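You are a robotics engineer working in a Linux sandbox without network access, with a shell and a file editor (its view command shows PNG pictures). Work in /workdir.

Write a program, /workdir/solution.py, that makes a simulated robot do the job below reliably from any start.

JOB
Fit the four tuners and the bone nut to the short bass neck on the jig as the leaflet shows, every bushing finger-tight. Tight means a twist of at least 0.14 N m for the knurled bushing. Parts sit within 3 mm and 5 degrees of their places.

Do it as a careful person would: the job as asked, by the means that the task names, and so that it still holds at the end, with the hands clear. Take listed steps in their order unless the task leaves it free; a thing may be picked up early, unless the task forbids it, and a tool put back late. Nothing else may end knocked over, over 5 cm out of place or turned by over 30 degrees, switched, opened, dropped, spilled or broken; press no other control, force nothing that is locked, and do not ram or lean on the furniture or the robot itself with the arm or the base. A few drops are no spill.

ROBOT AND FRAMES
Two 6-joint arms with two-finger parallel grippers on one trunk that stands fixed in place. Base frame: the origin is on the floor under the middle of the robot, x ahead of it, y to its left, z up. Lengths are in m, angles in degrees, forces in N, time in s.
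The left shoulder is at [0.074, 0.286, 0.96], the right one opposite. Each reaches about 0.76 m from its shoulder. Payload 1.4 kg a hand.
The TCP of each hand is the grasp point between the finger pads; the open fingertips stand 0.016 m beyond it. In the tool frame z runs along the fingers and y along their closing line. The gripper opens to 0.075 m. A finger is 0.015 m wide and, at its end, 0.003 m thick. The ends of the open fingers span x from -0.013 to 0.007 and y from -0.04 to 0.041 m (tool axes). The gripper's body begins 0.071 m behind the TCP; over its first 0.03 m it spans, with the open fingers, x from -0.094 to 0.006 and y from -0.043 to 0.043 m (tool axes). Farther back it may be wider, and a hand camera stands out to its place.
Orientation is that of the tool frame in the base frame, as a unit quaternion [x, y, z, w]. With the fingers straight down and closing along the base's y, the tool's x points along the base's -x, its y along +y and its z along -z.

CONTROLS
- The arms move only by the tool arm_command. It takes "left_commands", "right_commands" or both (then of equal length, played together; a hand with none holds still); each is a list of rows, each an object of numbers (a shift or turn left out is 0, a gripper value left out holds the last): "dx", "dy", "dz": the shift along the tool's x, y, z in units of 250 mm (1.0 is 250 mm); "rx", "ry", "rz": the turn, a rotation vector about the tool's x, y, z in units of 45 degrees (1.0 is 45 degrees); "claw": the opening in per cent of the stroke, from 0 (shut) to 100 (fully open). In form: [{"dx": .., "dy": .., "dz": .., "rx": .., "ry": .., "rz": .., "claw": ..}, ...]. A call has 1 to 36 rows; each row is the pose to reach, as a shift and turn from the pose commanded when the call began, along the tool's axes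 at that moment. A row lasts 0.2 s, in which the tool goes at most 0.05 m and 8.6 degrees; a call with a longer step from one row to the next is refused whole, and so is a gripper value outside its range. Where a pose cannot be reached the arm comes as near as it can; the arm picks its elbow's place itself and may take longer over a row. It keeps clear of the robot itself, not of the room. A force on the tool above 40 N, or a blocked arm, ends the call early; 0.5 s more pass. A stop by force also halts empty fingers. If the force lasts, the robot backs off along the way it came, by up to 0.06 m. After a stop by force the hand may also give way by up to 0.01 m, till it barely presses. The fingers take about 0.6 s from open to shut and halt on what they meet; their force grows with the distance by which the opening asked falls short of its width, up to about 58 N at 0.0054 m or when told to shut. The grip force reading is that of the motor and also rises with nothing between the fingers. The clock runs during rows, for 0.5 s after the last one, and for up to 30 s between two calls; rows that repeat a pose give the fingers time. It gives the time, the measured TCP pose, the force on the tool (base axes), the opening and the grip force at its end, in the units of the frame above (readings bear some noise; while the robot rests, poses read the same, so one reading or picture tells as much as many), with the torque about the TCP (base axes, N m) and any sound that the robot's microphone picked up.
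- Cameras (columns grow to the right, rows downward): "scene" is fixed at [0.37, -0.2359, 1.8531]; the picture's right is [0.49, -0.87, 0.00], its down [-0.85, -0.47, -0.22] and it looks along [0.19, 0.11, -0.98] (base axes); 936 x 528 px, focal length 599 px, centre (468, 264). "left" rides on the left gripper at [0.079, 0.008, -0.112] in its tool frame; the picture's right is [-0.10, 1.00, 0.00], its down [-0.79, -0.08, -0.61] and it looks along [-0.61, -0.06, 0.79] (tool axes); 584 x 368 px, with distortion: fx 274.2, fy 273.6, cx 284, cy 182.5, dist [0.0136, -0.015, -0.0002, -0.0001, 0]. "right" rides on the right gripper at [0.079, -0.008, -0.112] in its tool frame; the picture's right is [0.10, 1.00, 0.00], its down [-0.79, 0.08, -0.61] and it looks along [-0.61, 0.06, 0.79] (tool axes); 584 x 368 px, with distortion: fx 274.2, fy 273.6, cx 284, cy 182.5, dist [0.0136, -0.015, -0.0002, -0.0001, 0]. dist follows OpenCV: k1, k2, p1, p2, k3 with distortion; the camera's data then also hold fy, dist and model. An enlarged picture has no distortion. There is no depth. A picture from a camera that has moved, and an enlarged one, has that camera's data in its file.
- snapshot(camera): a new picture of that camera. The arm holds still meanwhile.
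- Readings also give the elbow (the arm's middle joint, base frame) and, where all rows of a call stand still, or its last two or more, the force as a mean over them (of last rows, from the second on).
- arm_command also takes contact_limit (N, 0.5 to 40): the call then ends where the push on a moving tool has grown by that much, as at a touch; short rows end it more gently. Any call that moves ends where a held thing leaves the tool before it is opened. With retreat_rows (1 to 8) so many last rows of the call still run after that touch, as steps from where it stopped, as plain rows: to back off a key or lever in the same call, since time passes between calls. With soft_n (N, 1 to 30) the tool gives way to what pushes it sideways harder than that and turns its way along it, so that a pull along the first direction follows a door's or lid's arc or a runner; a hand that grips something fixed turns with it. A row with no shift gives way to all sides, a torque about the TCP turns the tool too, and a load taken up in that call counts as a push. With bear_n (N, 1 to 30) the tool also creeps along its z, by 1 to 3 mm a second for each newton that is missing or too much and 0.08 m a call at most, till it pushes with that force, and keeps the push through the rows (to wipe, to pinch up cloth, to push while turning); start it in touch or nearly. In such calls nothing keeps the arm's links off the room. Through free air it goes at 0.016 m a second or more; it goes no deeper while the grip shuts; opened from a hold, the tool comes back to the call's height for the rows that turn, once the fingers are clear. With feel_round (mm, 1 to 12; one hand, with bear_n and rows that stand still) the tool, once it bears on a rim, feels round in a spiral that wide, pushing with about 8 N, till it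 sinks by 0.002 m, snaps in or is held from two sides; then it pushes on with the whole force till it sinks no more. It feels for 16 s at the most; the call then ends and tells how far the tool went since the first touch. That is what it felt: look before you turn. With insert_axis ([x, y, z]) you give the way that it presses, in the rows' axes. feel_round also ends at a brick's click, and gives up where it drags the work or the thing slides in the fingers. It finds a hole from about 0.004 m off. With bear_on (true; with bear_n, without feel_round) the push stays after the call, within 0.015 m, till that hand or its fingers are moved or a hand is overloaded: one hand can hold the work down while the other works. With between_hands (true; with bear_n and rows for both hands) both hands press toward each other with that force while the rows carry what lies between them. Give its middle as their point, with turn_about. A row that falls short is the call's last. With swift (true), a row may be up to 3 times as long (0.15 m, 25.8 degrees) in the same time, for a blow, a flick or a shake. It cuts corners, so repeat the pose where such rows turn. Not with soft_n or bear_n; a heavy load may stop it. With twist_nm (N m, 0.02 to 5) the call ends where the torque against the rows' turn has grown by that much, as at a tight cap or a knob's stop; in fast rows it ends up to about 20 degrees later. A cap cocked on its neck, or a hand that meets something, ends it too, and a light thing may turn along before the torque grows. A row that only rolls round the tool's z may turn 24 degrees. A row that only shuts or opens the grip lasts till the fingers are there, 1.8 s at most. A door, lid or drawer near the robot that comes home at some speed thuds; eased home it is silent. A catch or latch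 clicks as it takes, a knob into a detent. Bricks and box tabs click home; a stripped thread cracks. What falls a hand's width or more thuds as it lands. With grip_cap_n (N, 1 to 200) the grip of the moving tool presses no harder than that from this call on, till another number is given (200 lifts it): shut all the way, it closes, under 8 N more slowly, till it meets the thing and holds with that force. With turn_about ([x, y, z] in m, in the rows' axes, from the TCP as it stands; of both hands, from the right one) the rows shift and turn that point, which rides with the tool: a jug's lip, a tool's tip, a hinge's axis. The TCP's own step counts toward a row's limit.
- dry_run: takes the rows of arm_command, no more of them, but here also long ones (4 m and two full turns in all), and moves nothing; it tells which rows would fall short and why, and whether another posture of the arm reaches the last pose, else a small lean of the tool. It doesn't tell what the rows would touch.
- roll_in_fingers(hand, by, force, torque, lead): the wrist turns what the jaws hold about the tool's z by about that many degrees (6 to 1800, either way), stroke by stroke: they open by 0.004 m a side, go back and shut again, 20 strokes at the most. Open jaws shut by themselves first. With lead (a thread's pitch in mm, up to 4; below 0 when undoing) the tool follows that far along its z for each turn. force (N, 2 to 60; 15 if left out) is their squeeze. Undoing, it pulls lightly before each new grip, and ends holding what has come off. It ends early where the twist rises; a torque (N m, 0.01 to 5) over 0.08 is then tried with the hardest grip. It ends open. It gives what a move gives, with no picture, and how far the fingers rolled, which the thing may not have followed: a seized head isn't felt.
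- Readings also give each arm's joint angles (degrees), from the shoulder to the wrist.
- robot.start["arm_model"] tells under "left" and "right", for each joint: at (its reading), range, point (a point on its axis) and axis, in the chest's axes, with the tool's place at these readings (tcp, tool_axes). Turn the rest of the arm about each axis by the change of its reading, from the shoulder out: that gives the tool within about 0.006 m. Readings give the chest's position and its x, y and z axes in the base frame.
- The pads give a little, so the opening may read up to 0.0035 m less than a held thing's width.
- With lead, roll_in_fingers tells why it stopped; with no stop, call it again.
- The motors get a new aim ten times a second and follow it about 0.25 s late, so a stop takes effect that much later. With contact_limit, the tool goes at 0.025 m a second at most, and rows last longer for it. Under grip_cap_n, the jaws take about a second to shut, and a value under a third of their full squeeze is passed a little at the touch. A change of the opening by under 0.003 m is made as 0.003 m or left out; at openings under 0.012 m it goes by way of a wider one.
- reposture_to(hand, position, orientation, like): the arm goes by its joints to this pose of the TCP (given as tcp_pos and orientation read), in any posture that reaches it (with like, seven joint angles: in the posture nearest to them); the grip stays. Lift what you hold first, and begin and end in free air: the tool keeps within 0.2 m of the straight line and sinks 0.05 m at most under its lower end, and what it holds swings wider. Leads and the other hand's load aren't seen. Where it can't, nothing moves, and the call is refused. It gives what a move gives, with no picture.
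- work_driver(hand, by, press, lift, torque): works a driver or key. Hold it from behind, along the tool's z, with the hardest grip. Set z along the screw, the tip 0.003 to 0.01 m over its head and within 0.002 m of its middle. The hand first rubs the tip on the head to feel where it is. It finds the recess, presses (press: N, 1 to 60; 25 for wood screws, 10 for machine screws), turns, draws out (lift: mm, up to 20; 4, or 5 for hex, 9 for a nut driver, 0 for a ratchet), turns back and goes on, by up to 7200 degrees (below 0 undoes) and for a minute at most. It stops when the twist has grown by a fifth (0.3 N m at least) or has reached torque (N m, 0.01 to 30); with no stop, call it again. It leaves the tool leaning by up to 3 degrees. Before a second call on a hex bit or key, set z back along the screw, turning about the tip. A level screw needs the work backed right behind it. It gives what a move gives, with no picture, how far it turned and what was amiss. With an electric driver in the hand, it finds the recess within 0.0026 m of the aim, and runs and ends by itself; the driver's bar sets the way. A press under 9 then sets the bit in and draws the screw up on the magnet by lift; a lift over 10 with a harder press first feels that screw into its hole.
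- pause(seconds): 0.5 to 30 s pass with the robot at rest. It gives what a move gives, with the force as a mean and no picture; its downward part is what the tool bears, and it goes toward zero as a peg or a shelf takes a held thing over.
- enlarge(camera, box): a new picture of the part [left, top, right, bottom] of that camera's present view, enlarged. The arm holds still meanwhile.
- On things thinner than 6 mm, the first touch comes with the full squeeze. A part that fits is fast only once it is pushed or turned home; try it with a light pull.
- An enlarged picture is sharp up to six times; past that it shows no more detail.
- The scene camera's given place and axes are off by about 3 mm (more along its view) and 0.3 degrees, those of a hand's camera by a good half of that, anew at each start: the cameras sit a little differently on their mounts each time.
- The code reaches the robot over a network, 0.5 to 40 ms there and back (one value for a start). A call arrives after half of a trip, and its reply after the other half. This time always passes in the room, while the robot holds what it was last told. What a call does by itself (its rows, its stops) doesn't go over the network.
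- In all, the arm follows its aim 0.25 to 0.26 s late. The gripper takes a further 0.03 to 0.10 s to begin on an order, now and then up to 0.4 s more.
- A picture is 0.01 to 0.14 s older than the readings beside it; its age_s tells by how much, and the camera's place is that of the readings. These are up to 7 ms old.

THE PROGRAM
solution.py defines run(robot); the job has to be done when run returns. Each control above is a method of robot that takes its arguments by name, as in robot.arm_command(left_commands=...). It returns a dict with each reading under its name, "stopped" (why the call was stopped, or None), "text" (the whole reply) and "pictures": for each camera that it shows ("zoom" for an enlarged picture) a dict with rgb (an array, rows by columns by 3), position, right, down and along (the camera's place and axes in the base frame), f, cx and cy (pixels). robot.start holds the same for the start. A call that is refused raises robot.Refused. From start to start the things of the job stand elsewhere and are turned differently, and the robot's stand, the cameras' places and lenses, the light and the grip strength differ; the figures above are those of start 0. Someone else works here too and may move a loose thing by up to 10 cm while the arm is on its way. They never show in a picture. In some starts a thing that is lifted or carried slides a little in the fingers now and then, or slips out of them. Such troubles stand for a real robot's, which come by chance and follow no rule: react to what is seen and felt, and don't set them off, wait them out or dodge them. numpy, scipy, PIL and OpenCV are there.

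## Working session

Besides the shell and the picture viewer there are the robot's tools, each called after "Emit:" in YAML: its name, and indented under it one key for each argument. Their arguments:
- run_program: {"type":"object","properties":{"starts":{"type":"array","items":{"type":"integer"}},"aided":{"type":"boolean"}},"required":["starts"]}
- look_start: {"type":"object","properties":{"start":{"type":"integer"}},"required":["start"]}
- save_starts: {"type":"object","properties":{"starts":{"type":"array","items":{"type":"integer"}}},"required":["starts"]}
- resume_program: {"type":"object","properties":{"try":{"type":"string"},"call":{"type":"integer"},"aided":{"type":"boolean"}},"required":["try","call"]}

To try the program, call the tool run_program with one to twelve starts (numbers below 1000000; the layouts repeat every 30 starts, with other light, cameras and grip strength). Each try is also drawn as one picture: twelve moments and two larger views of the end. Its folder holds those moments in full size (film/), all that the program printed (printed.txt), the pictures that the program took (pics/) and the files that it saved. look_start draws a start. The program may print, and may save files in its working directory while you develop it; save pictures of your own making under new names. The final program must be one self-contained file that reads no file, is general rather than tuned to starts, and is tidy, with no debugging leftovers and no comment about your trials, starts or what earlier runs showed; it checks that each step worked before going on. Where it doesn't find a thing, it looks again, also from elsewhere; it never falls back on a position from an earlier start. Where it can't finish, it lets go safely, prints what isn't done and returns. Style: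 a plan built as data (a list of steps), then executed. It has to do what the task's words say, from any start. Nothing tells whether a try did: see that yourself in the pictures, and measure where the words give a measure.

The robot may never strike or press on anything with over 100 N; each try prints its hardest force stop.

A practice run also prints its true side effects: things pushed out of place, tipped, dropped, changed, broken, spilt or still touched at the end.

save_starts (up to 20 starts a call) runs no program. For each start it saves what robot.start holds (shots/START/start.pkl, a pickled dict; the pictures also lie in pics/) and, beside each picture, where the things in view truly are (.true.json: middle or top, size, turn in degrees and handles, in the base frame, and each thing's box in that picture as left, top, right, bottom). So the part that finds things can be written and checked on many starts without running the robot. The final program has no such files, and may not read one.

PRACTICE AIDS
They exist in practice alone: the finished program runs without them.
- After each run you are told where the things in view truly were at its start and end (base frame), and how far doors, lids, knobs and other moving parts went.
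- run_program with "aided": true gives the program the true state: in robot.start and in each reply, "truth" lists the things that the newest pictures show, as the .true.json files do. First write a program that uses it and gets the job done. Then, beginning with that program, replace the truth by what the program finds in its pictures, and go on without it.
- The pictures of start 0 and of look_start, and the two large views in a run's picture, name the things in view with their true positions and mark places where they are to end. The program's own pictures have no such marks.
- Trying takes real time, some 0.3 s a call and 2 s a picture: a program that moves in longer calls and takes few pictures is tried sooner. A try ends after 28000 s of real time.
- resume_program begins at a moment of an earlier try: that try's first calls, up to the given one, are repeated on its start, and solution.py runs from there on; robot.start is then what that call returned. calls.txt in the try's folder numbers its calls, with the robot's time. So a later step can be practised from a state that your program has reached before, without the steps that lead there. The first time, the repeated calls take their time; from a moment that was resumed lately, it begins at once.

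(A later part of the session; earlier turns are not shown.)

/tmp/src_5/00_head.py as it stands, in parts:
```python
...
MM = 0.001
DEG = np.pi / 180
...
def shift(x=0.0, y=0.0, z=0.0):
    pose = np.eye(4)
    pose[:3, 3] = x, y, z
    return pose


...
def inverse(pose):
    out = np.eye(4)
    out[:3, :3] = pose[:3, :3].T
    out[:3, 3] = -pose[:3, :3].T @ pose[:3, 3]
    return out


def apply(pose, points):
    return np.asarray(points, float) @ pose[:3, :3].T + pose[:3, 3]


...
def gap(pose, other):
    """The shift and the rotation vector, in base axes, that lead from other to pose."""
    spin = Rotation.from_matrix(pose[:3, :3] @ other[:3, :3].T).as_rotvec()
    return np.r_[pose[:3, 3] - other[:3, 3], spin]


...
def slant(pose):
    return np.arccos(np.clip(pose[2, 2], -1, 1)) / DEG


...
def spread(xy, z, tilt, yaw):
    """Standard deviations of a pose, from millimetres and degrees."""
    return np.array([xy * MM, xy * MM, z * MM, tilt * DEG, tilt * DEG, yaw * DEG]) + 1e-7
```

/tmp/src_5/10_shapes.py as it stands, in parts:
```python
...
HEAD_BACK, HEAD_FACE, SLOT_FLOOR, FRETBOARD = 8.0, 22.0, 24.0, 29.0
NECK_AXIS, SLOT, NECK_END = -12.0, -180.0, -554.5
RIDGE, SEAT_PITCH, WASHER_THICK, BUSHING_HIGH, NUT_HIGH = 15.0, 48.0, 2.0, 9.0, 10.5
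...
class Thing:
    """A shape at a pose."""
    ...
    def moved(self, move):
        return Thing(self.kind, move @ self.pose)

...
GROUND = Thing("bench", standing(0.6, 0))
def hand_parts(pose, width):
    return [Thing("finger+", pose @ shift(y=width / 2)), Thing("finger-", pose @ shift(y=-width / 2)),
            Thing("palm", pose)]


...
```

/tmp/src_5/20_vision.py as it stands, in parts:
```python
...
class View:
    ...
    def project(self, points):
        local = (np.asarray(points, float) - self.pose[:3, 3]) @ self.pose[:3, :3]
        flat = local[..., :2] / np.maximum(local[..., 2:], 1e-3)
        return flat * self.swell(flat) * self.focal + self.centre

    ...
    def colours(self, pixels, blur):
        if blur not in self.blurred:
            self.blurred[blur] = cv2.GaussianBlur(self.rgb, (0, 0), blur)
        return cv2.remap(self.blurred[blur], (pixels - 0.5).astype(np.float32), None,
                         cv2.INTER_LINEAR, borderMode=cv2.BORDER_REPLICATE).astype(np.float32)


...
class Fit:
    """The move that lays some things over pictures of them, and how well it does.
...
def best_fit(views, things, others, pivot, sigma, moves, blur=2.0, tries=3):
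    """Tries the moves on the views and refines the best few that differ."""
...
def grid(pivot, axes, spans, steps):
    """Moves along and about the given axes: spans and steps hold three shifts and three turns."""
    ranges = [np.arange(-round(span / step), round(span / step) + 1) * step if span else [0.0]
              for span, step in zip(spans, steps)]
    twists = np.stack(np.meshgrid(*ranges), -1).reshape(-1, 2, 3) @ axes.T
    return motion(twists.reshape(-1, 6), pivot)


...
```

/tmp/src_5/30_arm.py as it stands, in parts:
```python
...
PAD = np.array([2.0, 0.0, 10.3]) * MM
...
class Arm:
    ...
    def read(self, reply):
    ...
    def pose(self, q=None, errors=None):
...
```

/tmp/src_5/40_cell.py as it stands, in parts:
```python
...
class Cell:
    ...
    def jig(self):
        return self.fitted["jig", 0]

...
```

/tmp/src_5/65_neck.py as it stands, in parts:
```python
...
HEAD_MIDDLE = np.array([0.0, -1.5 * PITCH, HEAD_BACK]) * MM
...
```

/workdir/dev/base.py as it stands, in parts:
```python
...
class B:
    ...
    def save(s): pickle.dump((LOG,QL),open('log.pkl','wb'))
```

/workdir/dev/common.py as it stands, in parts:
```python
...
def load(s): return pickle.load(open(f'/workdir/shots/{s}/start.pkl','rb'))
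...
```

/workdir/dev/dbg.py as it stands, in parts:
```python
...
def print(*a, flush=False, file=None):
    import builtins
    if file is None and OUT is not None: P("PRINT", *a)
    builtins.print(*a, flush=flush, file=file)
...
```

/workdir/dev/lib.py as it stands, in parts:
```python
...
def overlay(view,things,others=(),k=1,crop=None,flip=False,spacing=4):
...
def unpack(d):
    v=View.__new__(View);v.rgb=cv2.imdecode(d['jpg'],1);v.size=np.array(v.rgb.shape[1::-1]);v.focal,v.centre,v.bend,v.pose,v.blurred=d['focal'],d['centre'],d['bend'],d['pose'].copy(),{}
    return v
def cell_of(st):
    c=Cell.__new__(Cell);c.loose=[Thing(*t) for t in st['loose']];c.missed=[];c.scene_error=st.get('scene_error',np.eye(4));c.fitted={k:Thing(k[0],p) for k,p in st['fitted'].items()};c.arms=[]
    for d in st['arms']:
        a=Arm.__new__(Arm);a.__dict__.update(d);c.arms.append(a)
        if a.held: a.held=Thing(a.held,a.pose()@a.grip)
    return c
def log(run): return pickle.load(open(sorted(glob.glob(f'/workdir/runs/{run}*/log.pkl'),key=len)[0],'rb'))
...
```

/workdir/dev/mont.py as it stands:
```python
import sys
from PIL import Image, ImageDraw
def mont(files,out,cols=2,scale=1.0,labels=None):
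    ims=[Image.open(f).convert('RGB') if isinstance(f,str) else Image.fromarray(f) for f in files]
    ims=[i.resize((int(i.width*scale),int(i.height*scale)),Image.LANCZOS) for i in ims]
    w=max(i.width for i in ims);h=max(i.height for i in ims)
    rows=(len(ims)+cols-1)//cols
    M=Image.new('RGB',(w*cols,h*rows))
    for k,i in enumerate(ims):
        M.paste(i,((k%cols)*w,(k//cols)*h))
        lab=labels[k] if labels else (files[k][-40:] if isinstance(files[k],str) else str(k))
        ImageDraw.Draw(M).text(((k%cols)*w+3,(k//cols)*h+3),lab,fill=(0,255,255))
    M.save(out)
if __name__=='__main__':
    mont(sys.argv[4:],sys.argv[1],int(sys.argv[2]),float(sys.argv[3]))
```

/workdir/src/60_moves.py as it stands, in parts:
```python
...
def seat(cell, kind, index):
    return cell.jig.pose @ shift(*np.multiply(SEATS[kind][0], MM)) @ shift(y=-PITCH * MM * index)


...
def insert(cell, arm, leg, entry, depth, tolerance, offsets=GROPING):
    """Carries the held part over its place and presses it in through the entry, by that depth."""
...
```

```bash
cd /workdir; cat dev/lib.py; awk '/STEP the nut/{f=1} f' runs/044_start158/log.txt | head -60 | cut -c1-160
```

```text
import glob,pickle,json,time,sys
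for _f in sorted(glob.glob('/workdir/src/*.py')): exec(compile(open(_f).read(),_f,'exec'))
from PIL import Image
from mont import mont
np.set_printoptions(linewidth=200,suppress=True,precision=2)
def truth(s): return json.load(open(f'/workdir/shots/{s}/pics/000_scene.true.json'))['things']
def overlay(view,things,others=(),k=1,crop=None,flip=False,spacing=4):
    im=view.rgb.clip(0,255).astype(np.uint8)
    im=cv2.resize(im,None,fx=k,fy=k,interpolation=cv2.INTER_CUBIC)
    e=Edges(view,list(things),list(others),spacing)
    if len(e.points):
        f,c=e.offsets(np.eye(4),2)
        for p,ff,cc in zip(view.project(e.points),f,c):
            col=(0,255,0) if cc>0.3 and abs(ff)<1 else (255,0,0) if cc>0.3 else (0,80,255)
            x,y=int(p[0]*k),int(p[1]*k); im[max(y-(k>1),0):y+1,max(x-(k>1),0):x+1]=col
    if crop is not None: im=im[crop[1]*k:crop[3]*k,crop[0]*k:crop[2]*k]
    return np.ascontiguousarray(im[::-1,::-1] if flip else im)
def flat(view,z,x0,x1,y0,y1,res):
    X,Y=np.meshgrid(np.arange(x1,x0,-res),np.arange(y1,y0,-res),indexing='ij')
    return view.colours(view.project(np.stack([X,Y,np.full_like(X,z)],-1)),0.3).astype(np.uint8)
def from_truth(T):
    out=[]
    for t in T:
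        c=t['centre'];n=t['name'];y=t['yaw']
        if n=='short bass neck': out.append(Thing('neck',standing(c[0],c[1],y+90)@shift(0.0175,0.2645)))
        if n=='bass tuner': out.append(Thing('tuner',standing(c[0],c[1],y+90)@shift(-0.0205)))
        if n=='washer': out.append(Thing('washer',standing(c[0],c[1],0,0.015)))
        if n=='knurled bushing': out.append(Thing('bushing',standing(c[0],c[1])))
        if n=='bone nut': out.append(Thing('nut',standing(c[0],c[1],y+90)))
    w=[t for t in out if t.kind=='washer']
    out.append(Thing('rest',standing(*w[0].place[:2],np.degrees(np.arctan2(*(w[0].place-w[-1].place)[[1,0]]))-90)))
    return out
BENCHT=Thing('bench',standing(0.6,0))
def unpack(d):
    v=View.__new__(View);v.rgb=cv2.imdecode(d['jpg'],1);v.size=np.array(v.rgb.shape[1::-1]);v.focal,v.centre,v.bend,v.pose,v.blurred=d['focal'],d['centre'],d['bend'],d['pose'].copy(),{}
    return v
def cell_of(st):
    c=Cell.__new__(Cell);c.loose=[Thing(*t) for t in st['loose']];c.missed=[];c.scene_error=st.get('scene_error',np.eye(4));c.fitted={k:Thing(k[0],p) for k,p in st['fitted'].items()};c.arms=[]
    for d in st['arms']:
        a=Arm.__new__(Arm);a.__dict__.update(d);c.arms.append(a)
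        if a.held: a.held=Thing(a.held,a.pose()@a.grip)
    return c
def log(run): return pickle.load(open(sorted(glob.glob(f'/workdir/runs/{run}*/log.pkl'),key=len)[0],'rb'))
def shown(e,k=1,crop=None,bare=False):
    c=cell_of(e.get('after',e['state']));v=unpack(e['view']);T=c.things+[a.held for a in c.arms if a.held]
    for a in c.arms:
        if a.name==e['arm']: v.pose=a.pose()@a.mount
        if a.mount is not None: T+=hand_parts(a.pose(),a.width)
    return overlay(v,[] if bare else T,[GROUND],k,crop,bool(e['arm']))
[569 1067s] STEP the nut in its slot
[569 1067s] LEG nut right 554,-255 y21 l16 -> 435,0 y-0 l16 w 4.8 tilt 0 stage cost 4.2 cpu 0.2
[572 1081s] look r [ 0.9  1.  -0.3  0.1 -0.2 -0.2] q 0.83 n 488 cpu 0.5 el 61/69 c -16
[572 1081s]  refit nut [ 0.3 -0.1  0.   0.   0.   0.2] q 0.90 n 52 at [-149.7 -619.7    0. ]
[572 1081s]  settle [0.6 1.2 0.9 0.  0.3 0.8]
[574 1083s] look r [ 0.5  0.5  0.2 -0.   0.   0.1] q 0.78 n 378 cpu 0.5 el 61/69 c -16
[574 1083s]  refit nut [ 0.1 -0.2 -0.   0.   0.  -0.3] q 0.82 n 54 at [-149.7 -619.9    0. ]
[575 1085s]  settle [ 0.5  0.6 -3.4  0.   0.4  0.4] -> [-0.2 -0.  -0.4 -0.2  0.6  0.2] 1 steps 
[576 1087s]  fingers 0.0 -> 3.8  33 N
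[579 1092s] look r [-0.6 -2.2  2.2 -0.1  0.1  0.3] q 0.84 n 396 cpu 0.5 el 70/76 c -15
[579 1092s]  refit nut [-0.  -0.  -0.2 -0.  -0.2  0. ] q 0.43 n 35 at [-274.3 -364.    17.2]
[581 1095s]  settle [13.2  4.9 -2.2  0.8 -1.8 -1.3] -> [ 1.4  0.7  1.6 -0.8  0.9 -0.4] 2 steps 
[582 1097s]  press [ -4.6  -4.2 -12.7  -1.    1.2  -0.1] of 13.4 F [-3.6, -3.0, 3.6] part [434.7  -1.6   0.6]
[584 1099s]  fingers 19.8 -> 19.8  0 N
[586 1102s] LEG nut left 429,-1 y0 l44 -> 685,185 y0 l44 w 4.8 tilt 0.0 last cost 0.9 cpu 0.1
[589 1116s] look l [-0.   0.4  0.5 -0.   0.2 -0.2] q 0.80 n 868 cpu 0.6 el 107/107 c 1
[589 1116s]  refit nut [ 0.8 -0.3  0.  -0.   0.  -0.7] q 0.70 n 47 at [-267.9 -365.3    0. ]
[590 1117s]  settle [ 1.7 -2.6  3.6 -0.3 -0.9 -0.6] -> [-0.4  0.1  1.8  0.1 -0.4 -0.1] 1 steps 
[592 1119s] look l [-0.4 -0.5  0.2 -0.1  0.  -0. ] q 0.77 n 813 cpu 0.5 el 107/107 c 1
[592 1119s]  refit nut [ 0.2  0.3  0.  -0.  -0.   0.1] q 0.50 n 34 at [-267.7 -365.1    0. ]
[592 1119s]  settle [ 0.2  0.2 -0.8  0.2 -0.4 -0.1]
[593 1122s]  fingers 0.0 -> 3.8  32 N
[596 1127s] look l [ 0.5  3.4  0.8  0.1 -0.1  0.3] q 0.81 n 491 cpu 0.4 el 52/51 c 1
[596 1127s]  refit nut [-0.  -0.  -0.1 -0.  -0.  -0. ] q 0.32 n 26 at [ -10.1 -169.9   77.2]
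[599 1131s]  settle [  3.6 -11.1 -18.2  -0.4  -1.   -0.5] -> [ 0.5 -0.4 -0.2  1.5  0.5 -0.2] 3 steps 
[600 1131s] look l [ 0.3 -1.1 -1.3  0.1 -0.1  0.1] q 0.80 n 497 cpu 0.4 el 53/52 c 1
[600 1131s]  refit nut [ 0.  -0.   0.1 -0.   0.  -0. ] q 0.47 n 26 at [ -10.4 -181.1   58. ]
[603 1135s]  settle [-0.2  0.8  1.   1.5  0.6 -0.3] -> [-0.8 -0.4  0.5  1.3  1.6  0.2] 3 steps 
[604 1135s] look l [ 0.1 -1.1 -0.3  0.  -0.   0. ] q 0.80 n 480 cpu 0.4 el 55/54 c 1
[604 1135s]  refit nut [ 0.   0.   0.1 -0.   0.  -0. ] q 0.44 n 26 at [  -9.5 -180.9   58.3]
[605 1136s]  settle [-1.   0.6  0.7  1.3  1.6  0.2] -> [-0.4 -0.1  2.1  0.8  1.5  0.6] 1 steps 
[606 1136s] look l [ 0.1 -0.4 -0.1  0.  -0.   0. ] q 0.81 n 490 cpu 0.6 el 55/55 c 1
[606 1136s]  refit nut [-0. -0. -0. -0. -0. -0.] q 0.44 n 26 at [ -10.2 -180.5   56.8]
[606 1136s]  settle [-0.6  0.3  2.2  0.8  1.5  0.6]
[607 1139s]  press [ -2.5   0.6 -10.2   0.2   0.9   0. ] of 8.8 F [-2.5, 0.3, 1.9] part [689.4 185.5  46.5]
[608 1139s] look l [ 0.5  0.1  0.8  0.  -0.   0. ] q 0.80 n 515 cpu 0.3 el 56/55 c 1
[608 1139s]  refit nut [ 0.  -0.   0.1 -0.   0.  -0. ] q 0.79 n 23 at [ -12.5 -179.8   47.5]
[610 1142s]  fingers 18.0 -> 17.9  0 N
[613 1150s]  accept nut [-2.4  0.2 -0.   0.   0.  -0.7] False
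[613 1150s] ABOVE nut False q 0.93 n 88
[613 1150s] PRINT the nut in its slot: the nut does not sit in its place
[614 1150s]  accept nut [-2.4  0.2 -0.   0.   0.  -0.7] False
[614 1150s] ABOVE nut False q 0.93 n 88
[623 1150s] SURVEY [('nut', 1), ('rest', 1)]
[623 1150s] LEG nut left 682,186 y-0 l44 -> 685,185 y0 l44 w 4.8 tilt 0.0 last cost 0.9 cpu 0.1
[625 1159s] look l [-1.6 -3.1 -0.4 -0.  -0.  -0.4] q 0.78 n 466 cpu 0.5 el 55/55 c 0
[625 1159s]  refit nut [ 0.4  0.2  0.  -0.  -0.  -0.1] q 0.88 n 39 at [ -14.  -179.6   48. ]
[626 1161s]  settle [ 4.8  3.3  5.   0.2 -0.9  0.2] -> [0.4 0.3 1.9 0.1 0.2 0.2] 1 steps 
[628 1162s] look l [ 1.3  1.8  0.5 -0.   0.   0.2] q 0.77 n 530 cpu 0.6 el 56/55 c 1
[628 1162s]  refit nut [ 0.1 -1.   0.   0.   0.   0.3] q 0.51 n 31 at [ -13.9 -180.6   48. ]
[636 1172s]  settle [-0.3 -2.1 -4.2  0.1  0.6  0.4] -> [-1.8  0.3 -1.   0.9  1.2  0.4] 8 steps FAILED
[638 1174s] look l [ 0.3  0.7 -0.8  0.  -0.   0.1] q 0.75 n 553 cpu 0.6 el 56/56 c 1
[638 1174s]  refit nut [-0.  -0.2 -0.   0.  -0.  -0.6] q 0.48 n 34 at [ -13.9 -180.8   48. ]
[640 1176s]  settle [ 2.2 -1.5  6.4  0.7  0.1 -0.4] -> [0.1 0.3 1.2 0.7 0.6 0.3] 2 steps 
[641 1178s]  press [-0.8  0.7 -6.3  0.1  0.4  0. ] of 7.8 F [-3.1, 0.5, 1.3] part None
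[642 1181s]  fingers 0.0 -> 3.8  32 N
[645 1184s] look l [-0.2  0.1  0.5  0.  -0.  -0. ] q 0.80 n 449 cpu 0.3 el 54/53 c 0
[645 1184s]  refit nut [0. 0. 0. 0. 0. 0.] q 0.18 n 26 at [  -9.4 -178.8   75. ]
[645 1184s]  refit nut [0. 0. 0. 0. 0. 0.] q 0.27 n 27 at [  -9.4 -178.8   75. ]
[651 1191s]  settle [  2.4  -2.1 -16.    0.1  -0.8   0.7] -> [ 1.  -0.   3.6  0.8 -0.7  0.5] 6 steps 
```

```bash
cd /workdir; cat > dev/t110.py <<'EOF'
import sys; sys.path.insert(0,'/workdir/dev')
from lib import *
import re,os
rows=[]
for d in sorted(glob.glob('/workdir/runs/044*')+glob.glob('/workdir/runs/042*')):
    L=pickle.load(open(d+'/log.pkl','rb')); txt=open(d+'/log.txt').read()
    acc={int(m[0]):float(m[1]) for m in re.findall(r'\[(\d+) \d+s\]  accept nut \[ *([-\d.]+)',txt)}
    for n,x in acc.items():
        if n-1 in acc: continue
        prev=[e for e in L if e['n']<n and e['tag']=='look']
        e=prev[-1]
        if n-e['n']>6: continue
        c=cell_of(e.get('after',e['state'])); a=[a for a in c.arms if a.name==e['arm']][0]
        if not a.held: continue
        v=unpack(e['view']); v.pose=a.pose()@a.mount; eye=v.pose[:3,3]
        hand=hand_parts(a.pose(),a.width)+[a.held,GROUND]; neck=c.fitted['neck',0]
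        rest=[t for t in c.things if t is not neck]
        seatp=c.jig.pose@shift(NECK_AXIS*MM,SLOT*MM,0.048)
        base=(a.held.place-seatp[:3,3])/MM
        f=Fit([v],[neck],rest+hand,eye,spread(3,3,.3,.3),(3,1.5,1.5))
        onneck=(apply(inverse(f.move),a.held.place)-seatp[:3,3])/MM
        fj=Fit([v],[c.jig],[t for t in c.things if t is not c.jig]+hand,eye,spread(3,3,.3,.3),(3,1.5,1.5))
        v2=unpack(e['view']); v2.pose=inverse(fj.move)@v.pose
        onjig=(apply(inverse(fj.move),a.held.place)-seatp[:3,3])/MM
        fn=Fit([v2],[neck],rest+hand,apply(neck.pose,HEAD_MIDDLE),spread(.7,0,0,.6),(3,1.5,1.5))
        noff=(apply(fn.move,seatp[:3,3])-seatp[:3,3])/MM
        # scene: neck against jig
        z=[q for q in L if q['n']==n and q['tag']=='zoom'][0]; zv=unpack(z['view'])
        g=Fit([zv],[c.jig],[t for t in c.fitted.values() if t is not c.jig]+[GROUND],seatp[:3,3],spread(2,0,0,.2),(10,6,3,2)); zv.pose=inverse(g.move)@zv.pose
        h=Fit([zv],[neck],[t for t in c.fitted.values() if t is not neck]+[GROUND],apply(neck.pose,HEAD_MIDDLE),spread(.7,0,0,.6),(10,6,3,2))
        soff=(apply(h.move,seatp[:3,3])-seatp[:3,3])/MM
        print(os.path.basename(d),n,'scene %.1f'%x,'base',base,'onneck',onneck,'onjig',onjig,'neck off',noff[:2],soff[:2])
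        rows.append((x,base[0],onneck[0],onjig[0]-noff[0],base[0]-soff[0],onjig[0]-soff[0]))
r=np.array(rows); print((r[:,:1]-r[:,1:]).mean(0),(r[:,:1]-r[:,1:]).std(0),r.std(0))
EOF
python dev/t110.py
```

```text
042_start135 505 scene 5.3 base [2.52 0.05 2.09] onneck [2.39 0.08 2.56] onjig [ 2.68 -0.04  2.46] neck off [ 0.   -0.05] [-1.08  1.45]
042_start135 601 scene -0.3 base [-0.76  0.48 -0.6 ] onneck [-0.73  0.33 -0.07] onjig [-0.71  0.36  0.03] neck off [0.2  0.04] [-1.17  1.52]
042_start18 546 scene 4.7 base [ 1.69  0.71 -0.14] onneck [1.2  0.55 0.32] onjig [1.98 1.   0.32] neck off [0.87 0.19] [-0.31  1.13]
042_start18 579 scene 1.4 base [1.27 0.23 0.44] onneck [1.11 0.43 0.6 ] onjig [1.52 0.44 0.76] neck off [ 0.94 -0.03] [-0.23  1.35]
042_start32 614 scene -1.0 base [1.06 0.2  0.72] onneck [0.66 0.1  1.41] onjig [1.11 0.19 1.25] neck off [0.27 0.08] [-0.31  0.45]
042_start46 457 scene 0.4 base [ 0.19 -0.39  0.97] onneck [ 0.38 -0.4   1.03] onjig [ 0.23 -0.39  1.01] neck off [-0.12 -0.01] [-0.6  -0.83]
042_start75 439 scene -3.0 base [-1.81  0.37 -0.27] onneck [-1.32 -0.23 -0.41] onjig [-2.62  0.23  0.49] neck off [0.29 0.23] [-1.16  0.48]
042_start75 520 scene -0.1 base [ 0.66 -0.15 -0.6 ] onneck [ 0.79 -0.3  -0.26] onjig [ 0.24 -0.26  0.25] neck off [0.4  0.05] [-1.09  0.59]
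042_start76 538 scene 1.8 base [0.04 0.74 0.87] onneck [0.1  0.02 1.  ] onjig [0.22 0.6  0.82] neck off [-0.19  0.27] [-1.1   1.31]
042_start97 561 scene 4.0 base [ 0.48  0.59 -0.44] onneck [0.2  0.24 0.61] onjig [0.37 0.59 0.36] neck off [-0.05  0.2 ] [-0.73 -0.55]
042_start97 612 scene -1.7 base [-1.25 -0.19 -0.06] onneck [-1.64  0.18  0.57] onjig [-1.42 -0.05  0.58] neck off [ 0.2  -0.14] [-0.65 -0.44]
044_start150 705 scene -4.5 base [-0.01  2.15  1.48] onneck [-0.74  1.15  1.5 ] onjig [0.15 2.12 1.61] neck off [ 0.37 -0.  ] [ 0.44 -0.36]
044_start150 739 scene -0.3 base [1.33 1.15 0.8 ] onneck [0.57 0.81 0.85] onjig [1.76 0.01 0.92] neck off [ 0.34 -0.07] [ 0.32 -0.7 ]
044_start151 537 scene -2.1 base [-0.51 -0.89  0.11] onneck [-1.33 -0.43  0.16] onjig [-0.32 -0.78  0.34] neck off [ 0.86 -0.14] [-0.89 -0.12]
044_start152 607 scene -0.5 base [-0.72 -0.09  0.3 ] onneck [-0.37 -0.03  0.06] onjig [-0.83 -0.15  0.61] neck off [ 0.23 -0.09] [-0.43 -0.49]
044_start154 607 scene -1.7 base [-1.35  0.31  1.85] onneck [-1.2   0.11  2.03] onjig [-1.06  0.23  1.96] neck off [0.01 0.14] [-0.21  0.02]
044_start156 604 scene 2.3 base [-0.13 -1.03  1.21] onneck [-0.02 -0.19  1.29] onjig [-0.51 -1.16  1.86] neck off [ 0.51 -0.04] [-1.15  0.22]
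044_start156 637 scene 2.5 base [ 1.53 -1.05  0.2 ] onneck [ 1.38 -0.1   0.17] onjig [ 0.92 -1.15  0.87] neck off [ 0.94 -0.1 ] [-1.15  0.22]
044_start156 682 scene 1.3 base [ 1.45 -1.09 -0.33] onneck [ 1.37 -0.34 -0.23] onjig [ 1.1  -1.13  0.35] neck off [ 0.83 -0.17] [-1.14  0.23]
044_start158 613 scene -2.4 base [-0.52  0.23 -0.54] onneck [-0.97  0.03  0.17] onjig [0.17 0.04 0.12] neck off [0.75 0.08] [0.45 0.09]
044_start158 659 scene -3.0 base [-2.05  0.75  1.23] onneck [-2.66  0.32  1.7 ] onjig [-1.67  0.63  1.59] neck off [0.47 0.23] [0.44 0.08]
044_start158 693 scene -2.2 base [-1.07 -0.54  0.16] onneck [-1.69 -0.39  0.45] onjig [-0.71 -0.55  0.41] neck off [ 0.6 -0.1] [0.45 0.09]
044_start158 734 scene -0.6 base [ 0.83 -0.74 -0.23] onneck [ 0.14 -0.34  0.02] onjig [ 1.11 -0.71  0.05] neck off [ 0.66 -0.11] [0.46 0.1 ]
044_start160 542 scene -2.6 base [-2.2   0.44  0.05] onneck [-2.22  0.19  0.26] onjig [-2.21  0.4   0.2 ] neck off [-0.06  0.15] [-0.64  0.01]
044_start160 578 scene -1.5 base [-1.05 -0.52 -0.07] onneck [-1.18 -0.4   0.3 ] onjig [-0.9  -0.5   0.23] neck off [ 0.18 -0.06] [-0.58  0.33]
044_start161 583 scene 0.3 base [ 0.95 -0.51  1.32] onneck [ 0.45 -0.4   1.45] onjig [ 1.06 -0.32  1.5 ] neck off [0.49 0.08] [-0.87  0.31]
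044_start163 505 scene -0.2 base [-1.4  0.3  0.1] onneck [-1.32  0.27  0.12] onjig [-1.77  0.32  0.68] neck off [0.55 0.  ] [-0.24 -0.61]
044_start165 564 scene 1.9 base [ 1.85 -1.66  1.62] onneck [ 1.19 -0.6   2.21] onjig [ 2.   -1.66  1.83] neck off [-0.07 -0.13] [-1.31  0.03]
044_start165 603 scene -0.4 base [-0.88 -0.99  0.14] onneck [-0.86 -0.37  0.3 ] onjig [-0.95 -0.99  0.44] neck off [ 0.07 -0.28] [-1.27  0.05]
044_start17 549 scene 2.2 base [0.04 0.13 1.03] onneck [0.41 0.13 1.2 ] onjig [0.1  0.05 1.36] neck off [-0.01 -0.07] [-1.38 -0.39]
044_start17 585 scene 2.8 base [ 1.68 -1.59  1.71] onneck [ 1.78 -0.15  1.67] onjig [ 1.78 -1.61  2.02] neck off [ 0.54 -0.13] [-1.37 -0.42]
044_start17 617 scene 1.1 base [ 0.64 -0.97  0.  ] onneck [ 0.69 -0.17  0.  ] onjig [ 0.46 -1.02  0.4 ] neck off [ 0.57 -0.17] [-1.38 -0.4 ]
044_start44 501 scene -1.3 base [-1.17  0.41  1.01] onneck [-1.42  0.09  1.1 ] onjig [-1.47  0.28  1.24] neck off [0.07 0.17] [-0.68  0.15]
[ 0.04  0.23  0.38 -0.58 -0.6 ] [1.63 1.51 1.7  1.4  1.44] [2.3  1.24 1.22 1.27 1.5  1.49]
```

```bash
cd /workdir; cat > dev/t111.py <<'EOF'
import sys; sys.path.insert(0,'/workdir/dev')
from lib import *
import re,os
rows=[]
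for d in sorted(glob.glob('/workdir/runs/044*')+glob.glob('/workdir/runs/042*')):
    L=pickle.load(open(d+'/log.pkl','rb')); txt=open(d+'/log.txt').read(); S=pickle.load(open(d+'/sends.pkl','rb'))
    acc={int(m[0]):float(m[1]) for m in re.findall(r'\[(\d+) \d+s\]  accept nut \[ *([-\d.]+)',txt)}
    for n,x in acc.items():
        if n-1 in acc: continue
        e=[e for e in L if e['n']<n and e['tag']=='look'][-1]
        if n-e['n']>6: continue
        c=cell_of(e.get('after',e['state'])); a=[a for a in c.arms if a.name==e['arm']][0]
        if not a.held: continue
        seatp=c.jig.pose@shift(NECK_AXIS*MM,SLOT*MM,0.048)
        base=(a.held.place-seatp[:3,3])/MM
        ss=[s for s in S if e['n']<s['n']<=e['n']+3]
        mv=[(apply(a.pose(s['q1']),PAD)-apply(a.pose(s['q0']),PAD))/MM for s in ss]
        before=[s for s in S if s['n']<e['n']][-1]
        lean=180-slant(a.pose())
        print(os.path.basename(d),n,'scene %5.1f base %5.1f res %5.1f'%(x,base[0],x-base[0]),'z %.1f lean %.0f'%(base[2],lean),before['by'][0],*[m.round(1) for m in mv], 'tilt',(gap(a.held.pose,seatp)[3:]/DEG).round(1))
        rows.append((x-base[0],mv[0][0],mv[1][0],base[0],base[2]))
r=np.array(rows); print(np.corrcoef(r.T)[0]); A=np.c_[r[:,1:],np.ones(len(r))]; w=np.linalg.lstsq(A,r[:,0],rcond=None)[0]; print(w,(r[:,0]-A@w).std())
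EOF
python dev/t111.py
```

```text
042_start135 505 scene   5.3 base   2.5 res   2.8 z 2.1 lean 40 bear [ 2.1 -0.1  1. ] [ 0.1 -0.3  0.2] [ 1.4  0.2 21.9] tilt [-0.2 -0.2  0.1]
042_start135 601 scene  -0.3 base  -0.8 res   0.5 z -0.6 lean 42 press [0.1 0.  0.1] [-0.  -0.2 -0.1] [ 1.8 -0.3 24.1] tilt [0.7 0.9 0. ]
042_start18 546 scene   4.7 base   1.7 res   3.0 z -0.1 lean 49 bear [0.8 0.1 0.8] [-0.  -0.6 -0. ] [-0.1  0.2 18.5] tilt [ 1.4 -0.1 -0.1]
042_start18 579 scene   1.4 base   1.3 res   0.1 z 0.4 lean 49 press [-0.2 -0.2 -0. ] [ 0.2  0.2 -0.1] [-0.6  0.2 19.6] tilt [-0.8 -0.2  0.5]
042_start32 614 scene  -1.0 base   1.1 res  -2.1 z 0.7 lean 31 press [0.2 0.3 0.1] [ 0.2 -0.7  0.1] [ 1.  -0.1 23.4] tilt [  0.3   0.8 179.5]
042_start46 457 scene   0.4 base   0.2 res   0.2 z 1.0 lean 29 press [0. 0. 0.] [-0.1  0.2 -0.2] [ 0.2 -1.1 22. ] tilt [-0.1 -1.1 -0.2]
042_start75 439 scene  -3.0 base  -1.8 res  -1.2 z -0.3 lean 39 press [ 0.2 -0.   0.3] [ 0.3 -0.1  0.1] [-1.1 -0.3 21.5] tilt [-1.4 -0.1 -0.1]
042_start75 520 scene  -0.1 base   0.7 res  -0.8 z -0.6 lean 41 bear [0.3 0.3 0.8] [-0.1 -0.5 -0.2] [-2.1  0.3 17.1] tilt [-0.7 -1.   0. ]
042_start76 538 scene   1.8 base   0.0 res   1.8 z 0.9 lean 28 press [ 0.1 -0.2  0.3] [-0.   0.5 -0.1] [ 0.7 -0.1 18.7] tilt [-0.5 -0.5 -0. ]
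042_start97 561 scene   4.0 base   0.5 res   3.5 z -0.4 lean 19 bear [ 1.1 -0.1  0.8] [ 0.2 -1.2  0.4] [ 0.3  0.3 21.3] tilt [  -0.8   -1.  -179.7]
042_start97 612 scene  -1.7 base  -1.2 res  -0.5 z -0.1 lean 20 press [-0.3 -0.4 -0. ] [0.  0.3 0.1] [ 1.9  0.1 25.9] tilt [0.1 0.4 0.5]
044_start150 705 scene  -4.5 base  -0.0 res  -4.5 z 1.5 lean 59 sway [-0.2  0.4  0.1] [0.5 0.1 0.9] [ 1.5  0.8 26. ] tilt [  12.3   -0.  -178.7]
044_start150 739 scene  -0.3 base   1.3 res  -1.6 z 0.8 lean 62 sway [ 0.6 -0.4  0.2] [ 0.4 -0.3  0.9] [ 0.6  0.1 26.1] tilt [-0.8 -1.   0.6]
044_start151 537 scene  -2.1 base  -0.5 res  -1.6 z 0.1 lean 52 sway [ 0.1  0.9 -0.2] [-0.   0.  -0.1] [ 0.4  0.5 21.3] tilt [-0.4  0.  -0.9]
044_start152 607 scene  -0.5 base  -0.7 res   0.2 z 0.3 lean 30 press [ 0.2 -0.   0.2] [ 0.4 -1.3  0.6] [ 3.9 -0.8 29.1] tilt [-1.5  1.4 -0.4]
044_start154 607 scene  -1.7 base  -1.3 res  -0.4 z 1.9 lean 27 press [-0.1  0.2  0.2] [-0.   0.  -0.1] [ 0.5 -0.8 25.1] tilt [-1.6  0.5 -0.4]
044_start156 604 scene   2.3 base  -0.1 res   2.4 z 1.2 lean 42 sway [0.1 0.6 0.2] [0.2 0.  0.2] [ 2.  -0.1 25.9] tilt [  1.8  -0.3 179.8]
044_start156 637 scene   2.5 base   1.5 res   1.0 z 0.2 lean 44 sway [ 0.1 -0.2  0. ] [ 0.1  0.1 -0.1] [-0.5  0.8 18.9] tilt [ 0.3 -0.3 -0.3]
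044_start156 682 scene   1.3 base   1.5 res  -0.2 z -0.3 lean 44 sway [0.3 0.3 0.1] [ 0.2 -0.3 -0.1] [-0.1  0.4 21.9] tilt [-0.5 -0.1 -1. ]
044_start158 613 scene  -2.4 base  -0.5 res  -1.9 z -0.5 lean 45 press [-0.  -0.2  0.2] [ 0.6 -0.6  1.3] [-2.4  1.  12.7] tilt [-0.7 -1.  -0.5]
044_start158 659 scene  -3.0 base  -2.1 res  -0.9 z 1.2 lean 44 press [-0.1  0.4 -0.6] [ 0.4 -0.5  1.1] [ 1.   1.5 21.6] tilt [-0.8  0.7 -0.4]
044_start158 693 scene  -2.2 base  -1.1 res  -1.1 z 0.2 lean 44 sway [-0.1 -0.7 -0.1] [ 0.5 -0.1  1.1] [-2.3  1.3 11.2] tilt [-1.5  0.1  0.1]
044_start158 734 scene  -0.6 base   0.8 res  -1.4 z -0.2 lean 45 sway [ 0.  -0.4  0.2] [0.3 0.1 0.1] [ 0.2  0.6 19.2] tilt [-1.4 -0.3 -0.1]
044_start160 542 scene  -2.6 base  -2.2 res  -0.4 z 0.1 lean 27 press [0.4 0.  0.3] [-0.  -0.3 -0.4] [ 0.6  0.5 16.9] tilt [-1.5  0.9 -0.1]
044_start160 578 scene  -1.5 base  -1.1 res  -0.4 z -0.1 lean 29 sway [0.3 0.2 0.2] [ 0.  -0.5 -0.1] [-3.3 -0.2 17.1] tilt [-0.3  0.2 -0.6]
044_start161 583 scene   0.3 base   1.0 res  -0.7 z 1.3 lean 50 sway [0.6 0.4 0.2] [ 0.3 -0.4  0.3] [ 0.2  0.  22.9] tilt [-1.6  0.5 -1. ]
044_start163 505 scene  -0.2 base  -1.4 res   1.2 z 0.1 lean 35 press [0.3 0.3 0.1] [-0.1 -0.7  0. ] [ 1.5 -0.6 24. ] tilt [  0.8   1.9 179.8]
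044_start165 564 scene   1.9 base   1.8 res   0.1 z 1.6 lean 41 sway [-0.1  0.1 -0. ] [ 0.2 -0.1 -0.3] [-1.2  0.5 18.6] tilt [-1.5 -0.6 -0.6]
044_start165 603 scene  -0.4 base  -0.9 res   0.5 z 0.1 lean 39 sway [ 0.3 -0.4  0.1] [-0.2  0.1 -0.3] [ 0.4 -0.2 22.5] tilt [-1.7  0.1 -0.7]
044_start17 549 scene   2.2 base   0.0 res   2.2 z 1.0 lean 43 press [ 0.   0.5 -0.1] [ 0.  -0.3  0. ] [-0.5 -0.1 19.5] tilt [-0.7  0.8 -0.5]
044_start17 585 scene   2.8 base   1.7 res   1.1 z 1.7 lean 44 sway [ 0.3  0.6 -1.2] [0.1 0.2 0. ] [-0.4  1.2 20.1] tilt [-1.6 -0.4 -0.3]
044_start17 617 scene   1.1 base   0.6 res   0.5 z 0.0 lean 43 sway [0.3 0.5 0.2] [-0.1  0.2 -0.2] [-2.8  0.7 16.1] tilt [ 0.6  0.1 -0.6]
044_start44 501 scene  -1.3 base  -1.2 res  -0.1 z 1.0 lean 35 press [ 0.2 -0.   0.1] [0.2 0.5 0.2] [ 3.1 -1.5 25.4] tilt [0.8 0.1 0. ]
[ 1.    0.49 -0.46  0.27  0.05]
[ 1.41 -3.44  0.17  0.05  0.17] 1.2474784536051224
```

```bash
cd /workdir; cat > dev/t112.py <<'EOF'
import sys; sys.path.insert(0,'/workdir/dev')
from lib import *
import re,os
ims=[]
for d in sorted(glob.glob('/workdir/runs/044*')+glob.glob('/workdir/runs/042*')+glob.glob('/workdir/runs/035*')):
    L=pickle.load(open(d+'/log.pkl','rb')); txt=open(d+'/log.txt').read()
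    ns=[int(m) for m in re.findall(r'\[(\d+) \d+s\] ABOVE nut',txt)]
    last=None
    for n in ns:
        if n-1 in ns: continue
        z=[q for q in L if q['n']==n and q['tag']=='zoom'][0]; view=unpack(z['view']); cell=cell_of(z['state'])
        part, anchor = Thing('nut', seat(cell, 'nut', 0)), cell.fitted.get(("neck", 0), cell.jig)
        others=[t for t in cell.fitted.values() if t is not anchor] + [GROUND]
        fit = Fit([view], [anchor], others + [part], part.place, spread(2, 0, 0, 0.5), (10, 6, 3, 2))
        view.pose = inverse(fit.move) @ view.pose
        moves = grid(part.place, part.pose[:3, :3], (0.012, 0.004, 0, 0, 0, 0), (0.5 * MM,) * 6)
        fit = best_fit([view], [part], others + [anchor], part.place, spread(6, 0, 0, 2), moves, 2.5)
        p=part.moved(fit.move)
        top=apply(p.pose,[(x*MM,y*MM,NUT_HIGH*MM) for x in np.linspace(-16,16,17) for y in (-1,0,1)])
        col=view.colours(view.project(top)[None],0.7)[0]
        head=apply(anchor.pose,[(x*MM,y*MM,HEAD_FACE*MM) for x in (-35,-28) for y in np.linspace(-30,-140,12)])
        hc=np.median(view.colours(view.project(head)[None],0.7)[0],axis=0)
        print(os.path.basename(d),n,'q %.2f n %d'%(fit.quality,fit.count),(p.place-part.place)[:2]/MM,np.median(col,axis=0),np.percentile(col[:,2],20),hc)
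        if (d[-9:],n) in [('_start151',537),('_start151',573),('_start152',555),('_start152',607),('_start160',542),('2_start17',555)]:
            c=view.project(part.place).astype(int); im=overlay(view,[p],others+[anchor],2); ims.append(im[max(2*c[1]-160,0):2*c[1]+160,2*c[0]-200:2*c[0]+200])
Image.fromarray(np.vstack([np.hstack(ims[:3]),np.hstack(ims[3:6])])).save('/tmp/a.png')
EOF
python dev/t112.py
```

```text
035_start16 716 q 0.90 n 75 [-1.11 -0.29] [254. 235. 202.] 201.0 [234. 183.  96.]
035_start3 722 q 0.95 n 73 [-1.1   0.12] [253. 238. 214.] 213.0 [227.  181.  107.5]
035_start5 875 q 0.94 n 87 [-0.62 -0.15] [244. 231. 205.] 204.0 [209.5 161.5  92.5]
035_start9 1122 q 0.96 n 88 [-1.31  0.12] [225. 220. 195.] 193.0 [193.  150.5  83.5]
042_start135 221 q 0.43 n 67 [0.42 5.71] [221. 175.  99.] 87.0 [233.5 190.  107.5]
042_start135 505 q 0.93 n 68 [5.28 0.14] [254. 250. 230.] 229.0 [228.5 182.5 104.5]
042_start135 601 q 0.96 n 67 [-0.32  0.28] [254. 249. 230.] 228.0 [228.5 183.  104. ]
042_start17 200 q 0.52 n 83 [-3.58 -2.77] [164. 132.  80.] 68.0 [245.  215.  139.5]
042_start17 555 q 0.52 n 83 [-3.6 -2.7] [165. 135.  82.] 73.0 [244.5 214.  139. ]
042_start17 577 q 0.53 n 83 [-3.6  -2.69] [167. 136.  86.] 74.0 [243.5 214.5 139.5]
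042_start17 601 q 0.52 n 83 [-3.6 -2.7] [166. 134.  83.] 69.0 [244.5 213.5 138.5]
042_start17 625 q 0.51 n 83 [-3.59 -2.69] [164. 133.  83.] 70.0 [244.  214.5 139.5]
042_start17 647 q 0.51 n 83 [-3.59 -2.69] [166. 134.  82.] 71.0 [243.5 214.5 139.5]
042_start18 223 q 0.45 n 75 [-3.46 -2.61] [134.  97.  60.] 53.0 [233.5 183.5 112.5]
042_start18 546 q 0.87 n 76 [4.55 0.28] [254. 238. 230.] 229.0 [230.  178.5 108.5]
042_start18 579 q 0.90 n 75 [1.28 0.58] [253. 239. 231.] 229.0 [228.  178.5 110.5]
042_start32 233 q 0.45 n 73 [-0.95  2.45] [254. 211. 105.] 90.0 [254.  216.  108.5]
042_start32 614 q 0.91 n 73 [-0.94 -0.18] [255. 255. 245.] 244.0 [255.  211.5 105.5]
042_start46 220 q 0.43 n 75 [-3.76 -0.97] [79. 56. 43.] 42.0 [254.  252.5 135.5]
042_start46 457 q 0.92 n 71 [ 0.4  -0.36] [254. 254. 253.] 253.0 [254.  246.  131.5]
042_start75 159 q 0.36 n 73 [0.22 4.84] [99. 63. 29.] 6.0 [201.5 145.   63.5]
042_start75 439 q 0.87 n 83 [-3.    0.06] [229. 209. 162.] 161.0 [195.  138.5  60. ]
042_start75 520 q 0.89 n 82 [-0.12  0.01] [229. 209. 162.] 161.0 [195. 139.  60.]
042_start76 245 q 0.42 n 86 [-5.02  0.18] [41. 25. 20.] 19.0 [195.  146.   77.5]
042_start76 538 q 0.87 n 82 [1.71 0.14] [224. 212. 193.] 191.0 [187. 139.  71.]
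042_start97 231 q 0.46 n 86 [-0.7   3.09] [220. 173.  81.] 70.0 [227.  182.5  87. ]
042_start97 561 q 0.96 n 83 [3.97 0.26] [238. 235. 199.] 198.0 [222.5 177.5  84. ]
042_start97 612 q 0.94 n 85 [-1.71  0.22] [239. 235. 199.] 198.0 [223.  178.5  84. ]
044_start150 705 q 0.91 n 82 [-4.5   0.38] [180. 168. 144.] 142.0 [155.5 117.   61. ]
044_start150 739 q 0.93 n 79 [-0.33  0.42] [180. 168. 144.] 142.0 [154.  116.5  60. ]
044_start151 537 q 0.89 n 135 [-2.1  -0.32] [243. 225. 188.] 186.0 [210. 155.  77.]
044_start151 573 q 0.66 n 135 [ 1.19 -0.4 ] [244. 226. 188.] 187.0 [211.  156.5  78. ]
044_start151 614 q 0.66 n 135 [ 1.2  -0.39] [244. 226. 188.] 187.0 [210.  155.5  78. ]
044_start151 654 q 0.66 n 135 [ 1.2 -0.4] [244. 226. 188.] 187.0 [210.5 155.5  77.5]
044_start151 694 q 0.66 n 135 [ 1.2 -0.4] [243. 225. 188.] 187.0 [209.5 155.5  77. ]
044_start152 555 q 0.65 n 88 [-5.32 -0.8 ] [185. 140.  77.] 68.0 [246.5 207.5 119.5]
044_start152 607 q 0.92 n 86 [-0.51  0.14] [248. 249. 234.] 233.0 [246.5 208.5 120.5]
044_start154 607 q 0.93 n 77 [-1.73  0.34] [212. 199. 166.] 164.0 [187.  139.5  72.5]
044_start156 604 q 0.90 n 79 [ 2.25 -0.22] [254. 255. 230.] 229.0 [249. 204. 113.]
044_start156 637 q 0.90 n 79 [ 2.55 -0.15] [254. 255. 230.] 230.0 [250.  203.5 113. ]
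044_start156 682 q 0.94 n 78 [ 1.3 -0.1] [254. 255. 230.] 230.0 [250.  203.5 112.5]
044_start158 613 q 0.92 n 88 [-2.36  0.24] [254. 254. 209.] 208.0 [253.  194.   97.5]
044_start158 659 q 0.93 n 89 [-2.98  0.3 ] [254. 254. 209.] 208.0 [253.  194.   97.5]
044_start158 693 q 0.93 n 88 [-2.18 -0.22] [254. 254. 209.] 208.0 [253.  194.5  97.5]
044_start158 734 q 0.96 n 86 [-0.64 -0.17] [254. 254. 209.] 208.0 [253.5 194.5  98.5]
044_start160 542 q 0.72 n 111 [-2.65  0.24] [243. 235. 215.] 214.0 [215.5 171.  102.5]
044_start160 578 q 0.95 n 82 [-1.53 -0.31] [243. 234. 215.] 213.0 [214.5 170.5 102. ]
044_start161 583 q 0.95 n 77 [0.3  0.35] [231. 219. 190.] 189.0 [205.5 162.   87.5]
044_start163 505 q 0.94 n 80 [-0.15  0.3 ] [229. 223. 196.] 196.0 [199.  159.5  86. ]
044_start165 564 q 0.91 n 83 [ 1.94 -0.23] [254. 239. 207.] 206.0 [231.  179.5  94.5]
044_start165 603 q 0.92 n 85 [-0.35 -0.04] [254. 239. 208.] 207.0 [232. 179.  94.]
044_start17 549 q 0.90 n 81 [2.2  0.32] [250. 253. 252.] 250.0 [242. 213. 137.]
044_start17 585 q 0.90 n 80 [2.83 0.32] [250. 253. 252.] 251.0 [242.  212.5 137.5]
044_start17 617 q 0.90 n 79 [1.14 0.09] [250. 253. 252.] 251.0 [242.5 211.5 135.5]
044_start44 501 q 0.87 n 85 [-1.26 -0.43] [227. 215. 185.] 184.0 [197.  149.   71.5]
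```

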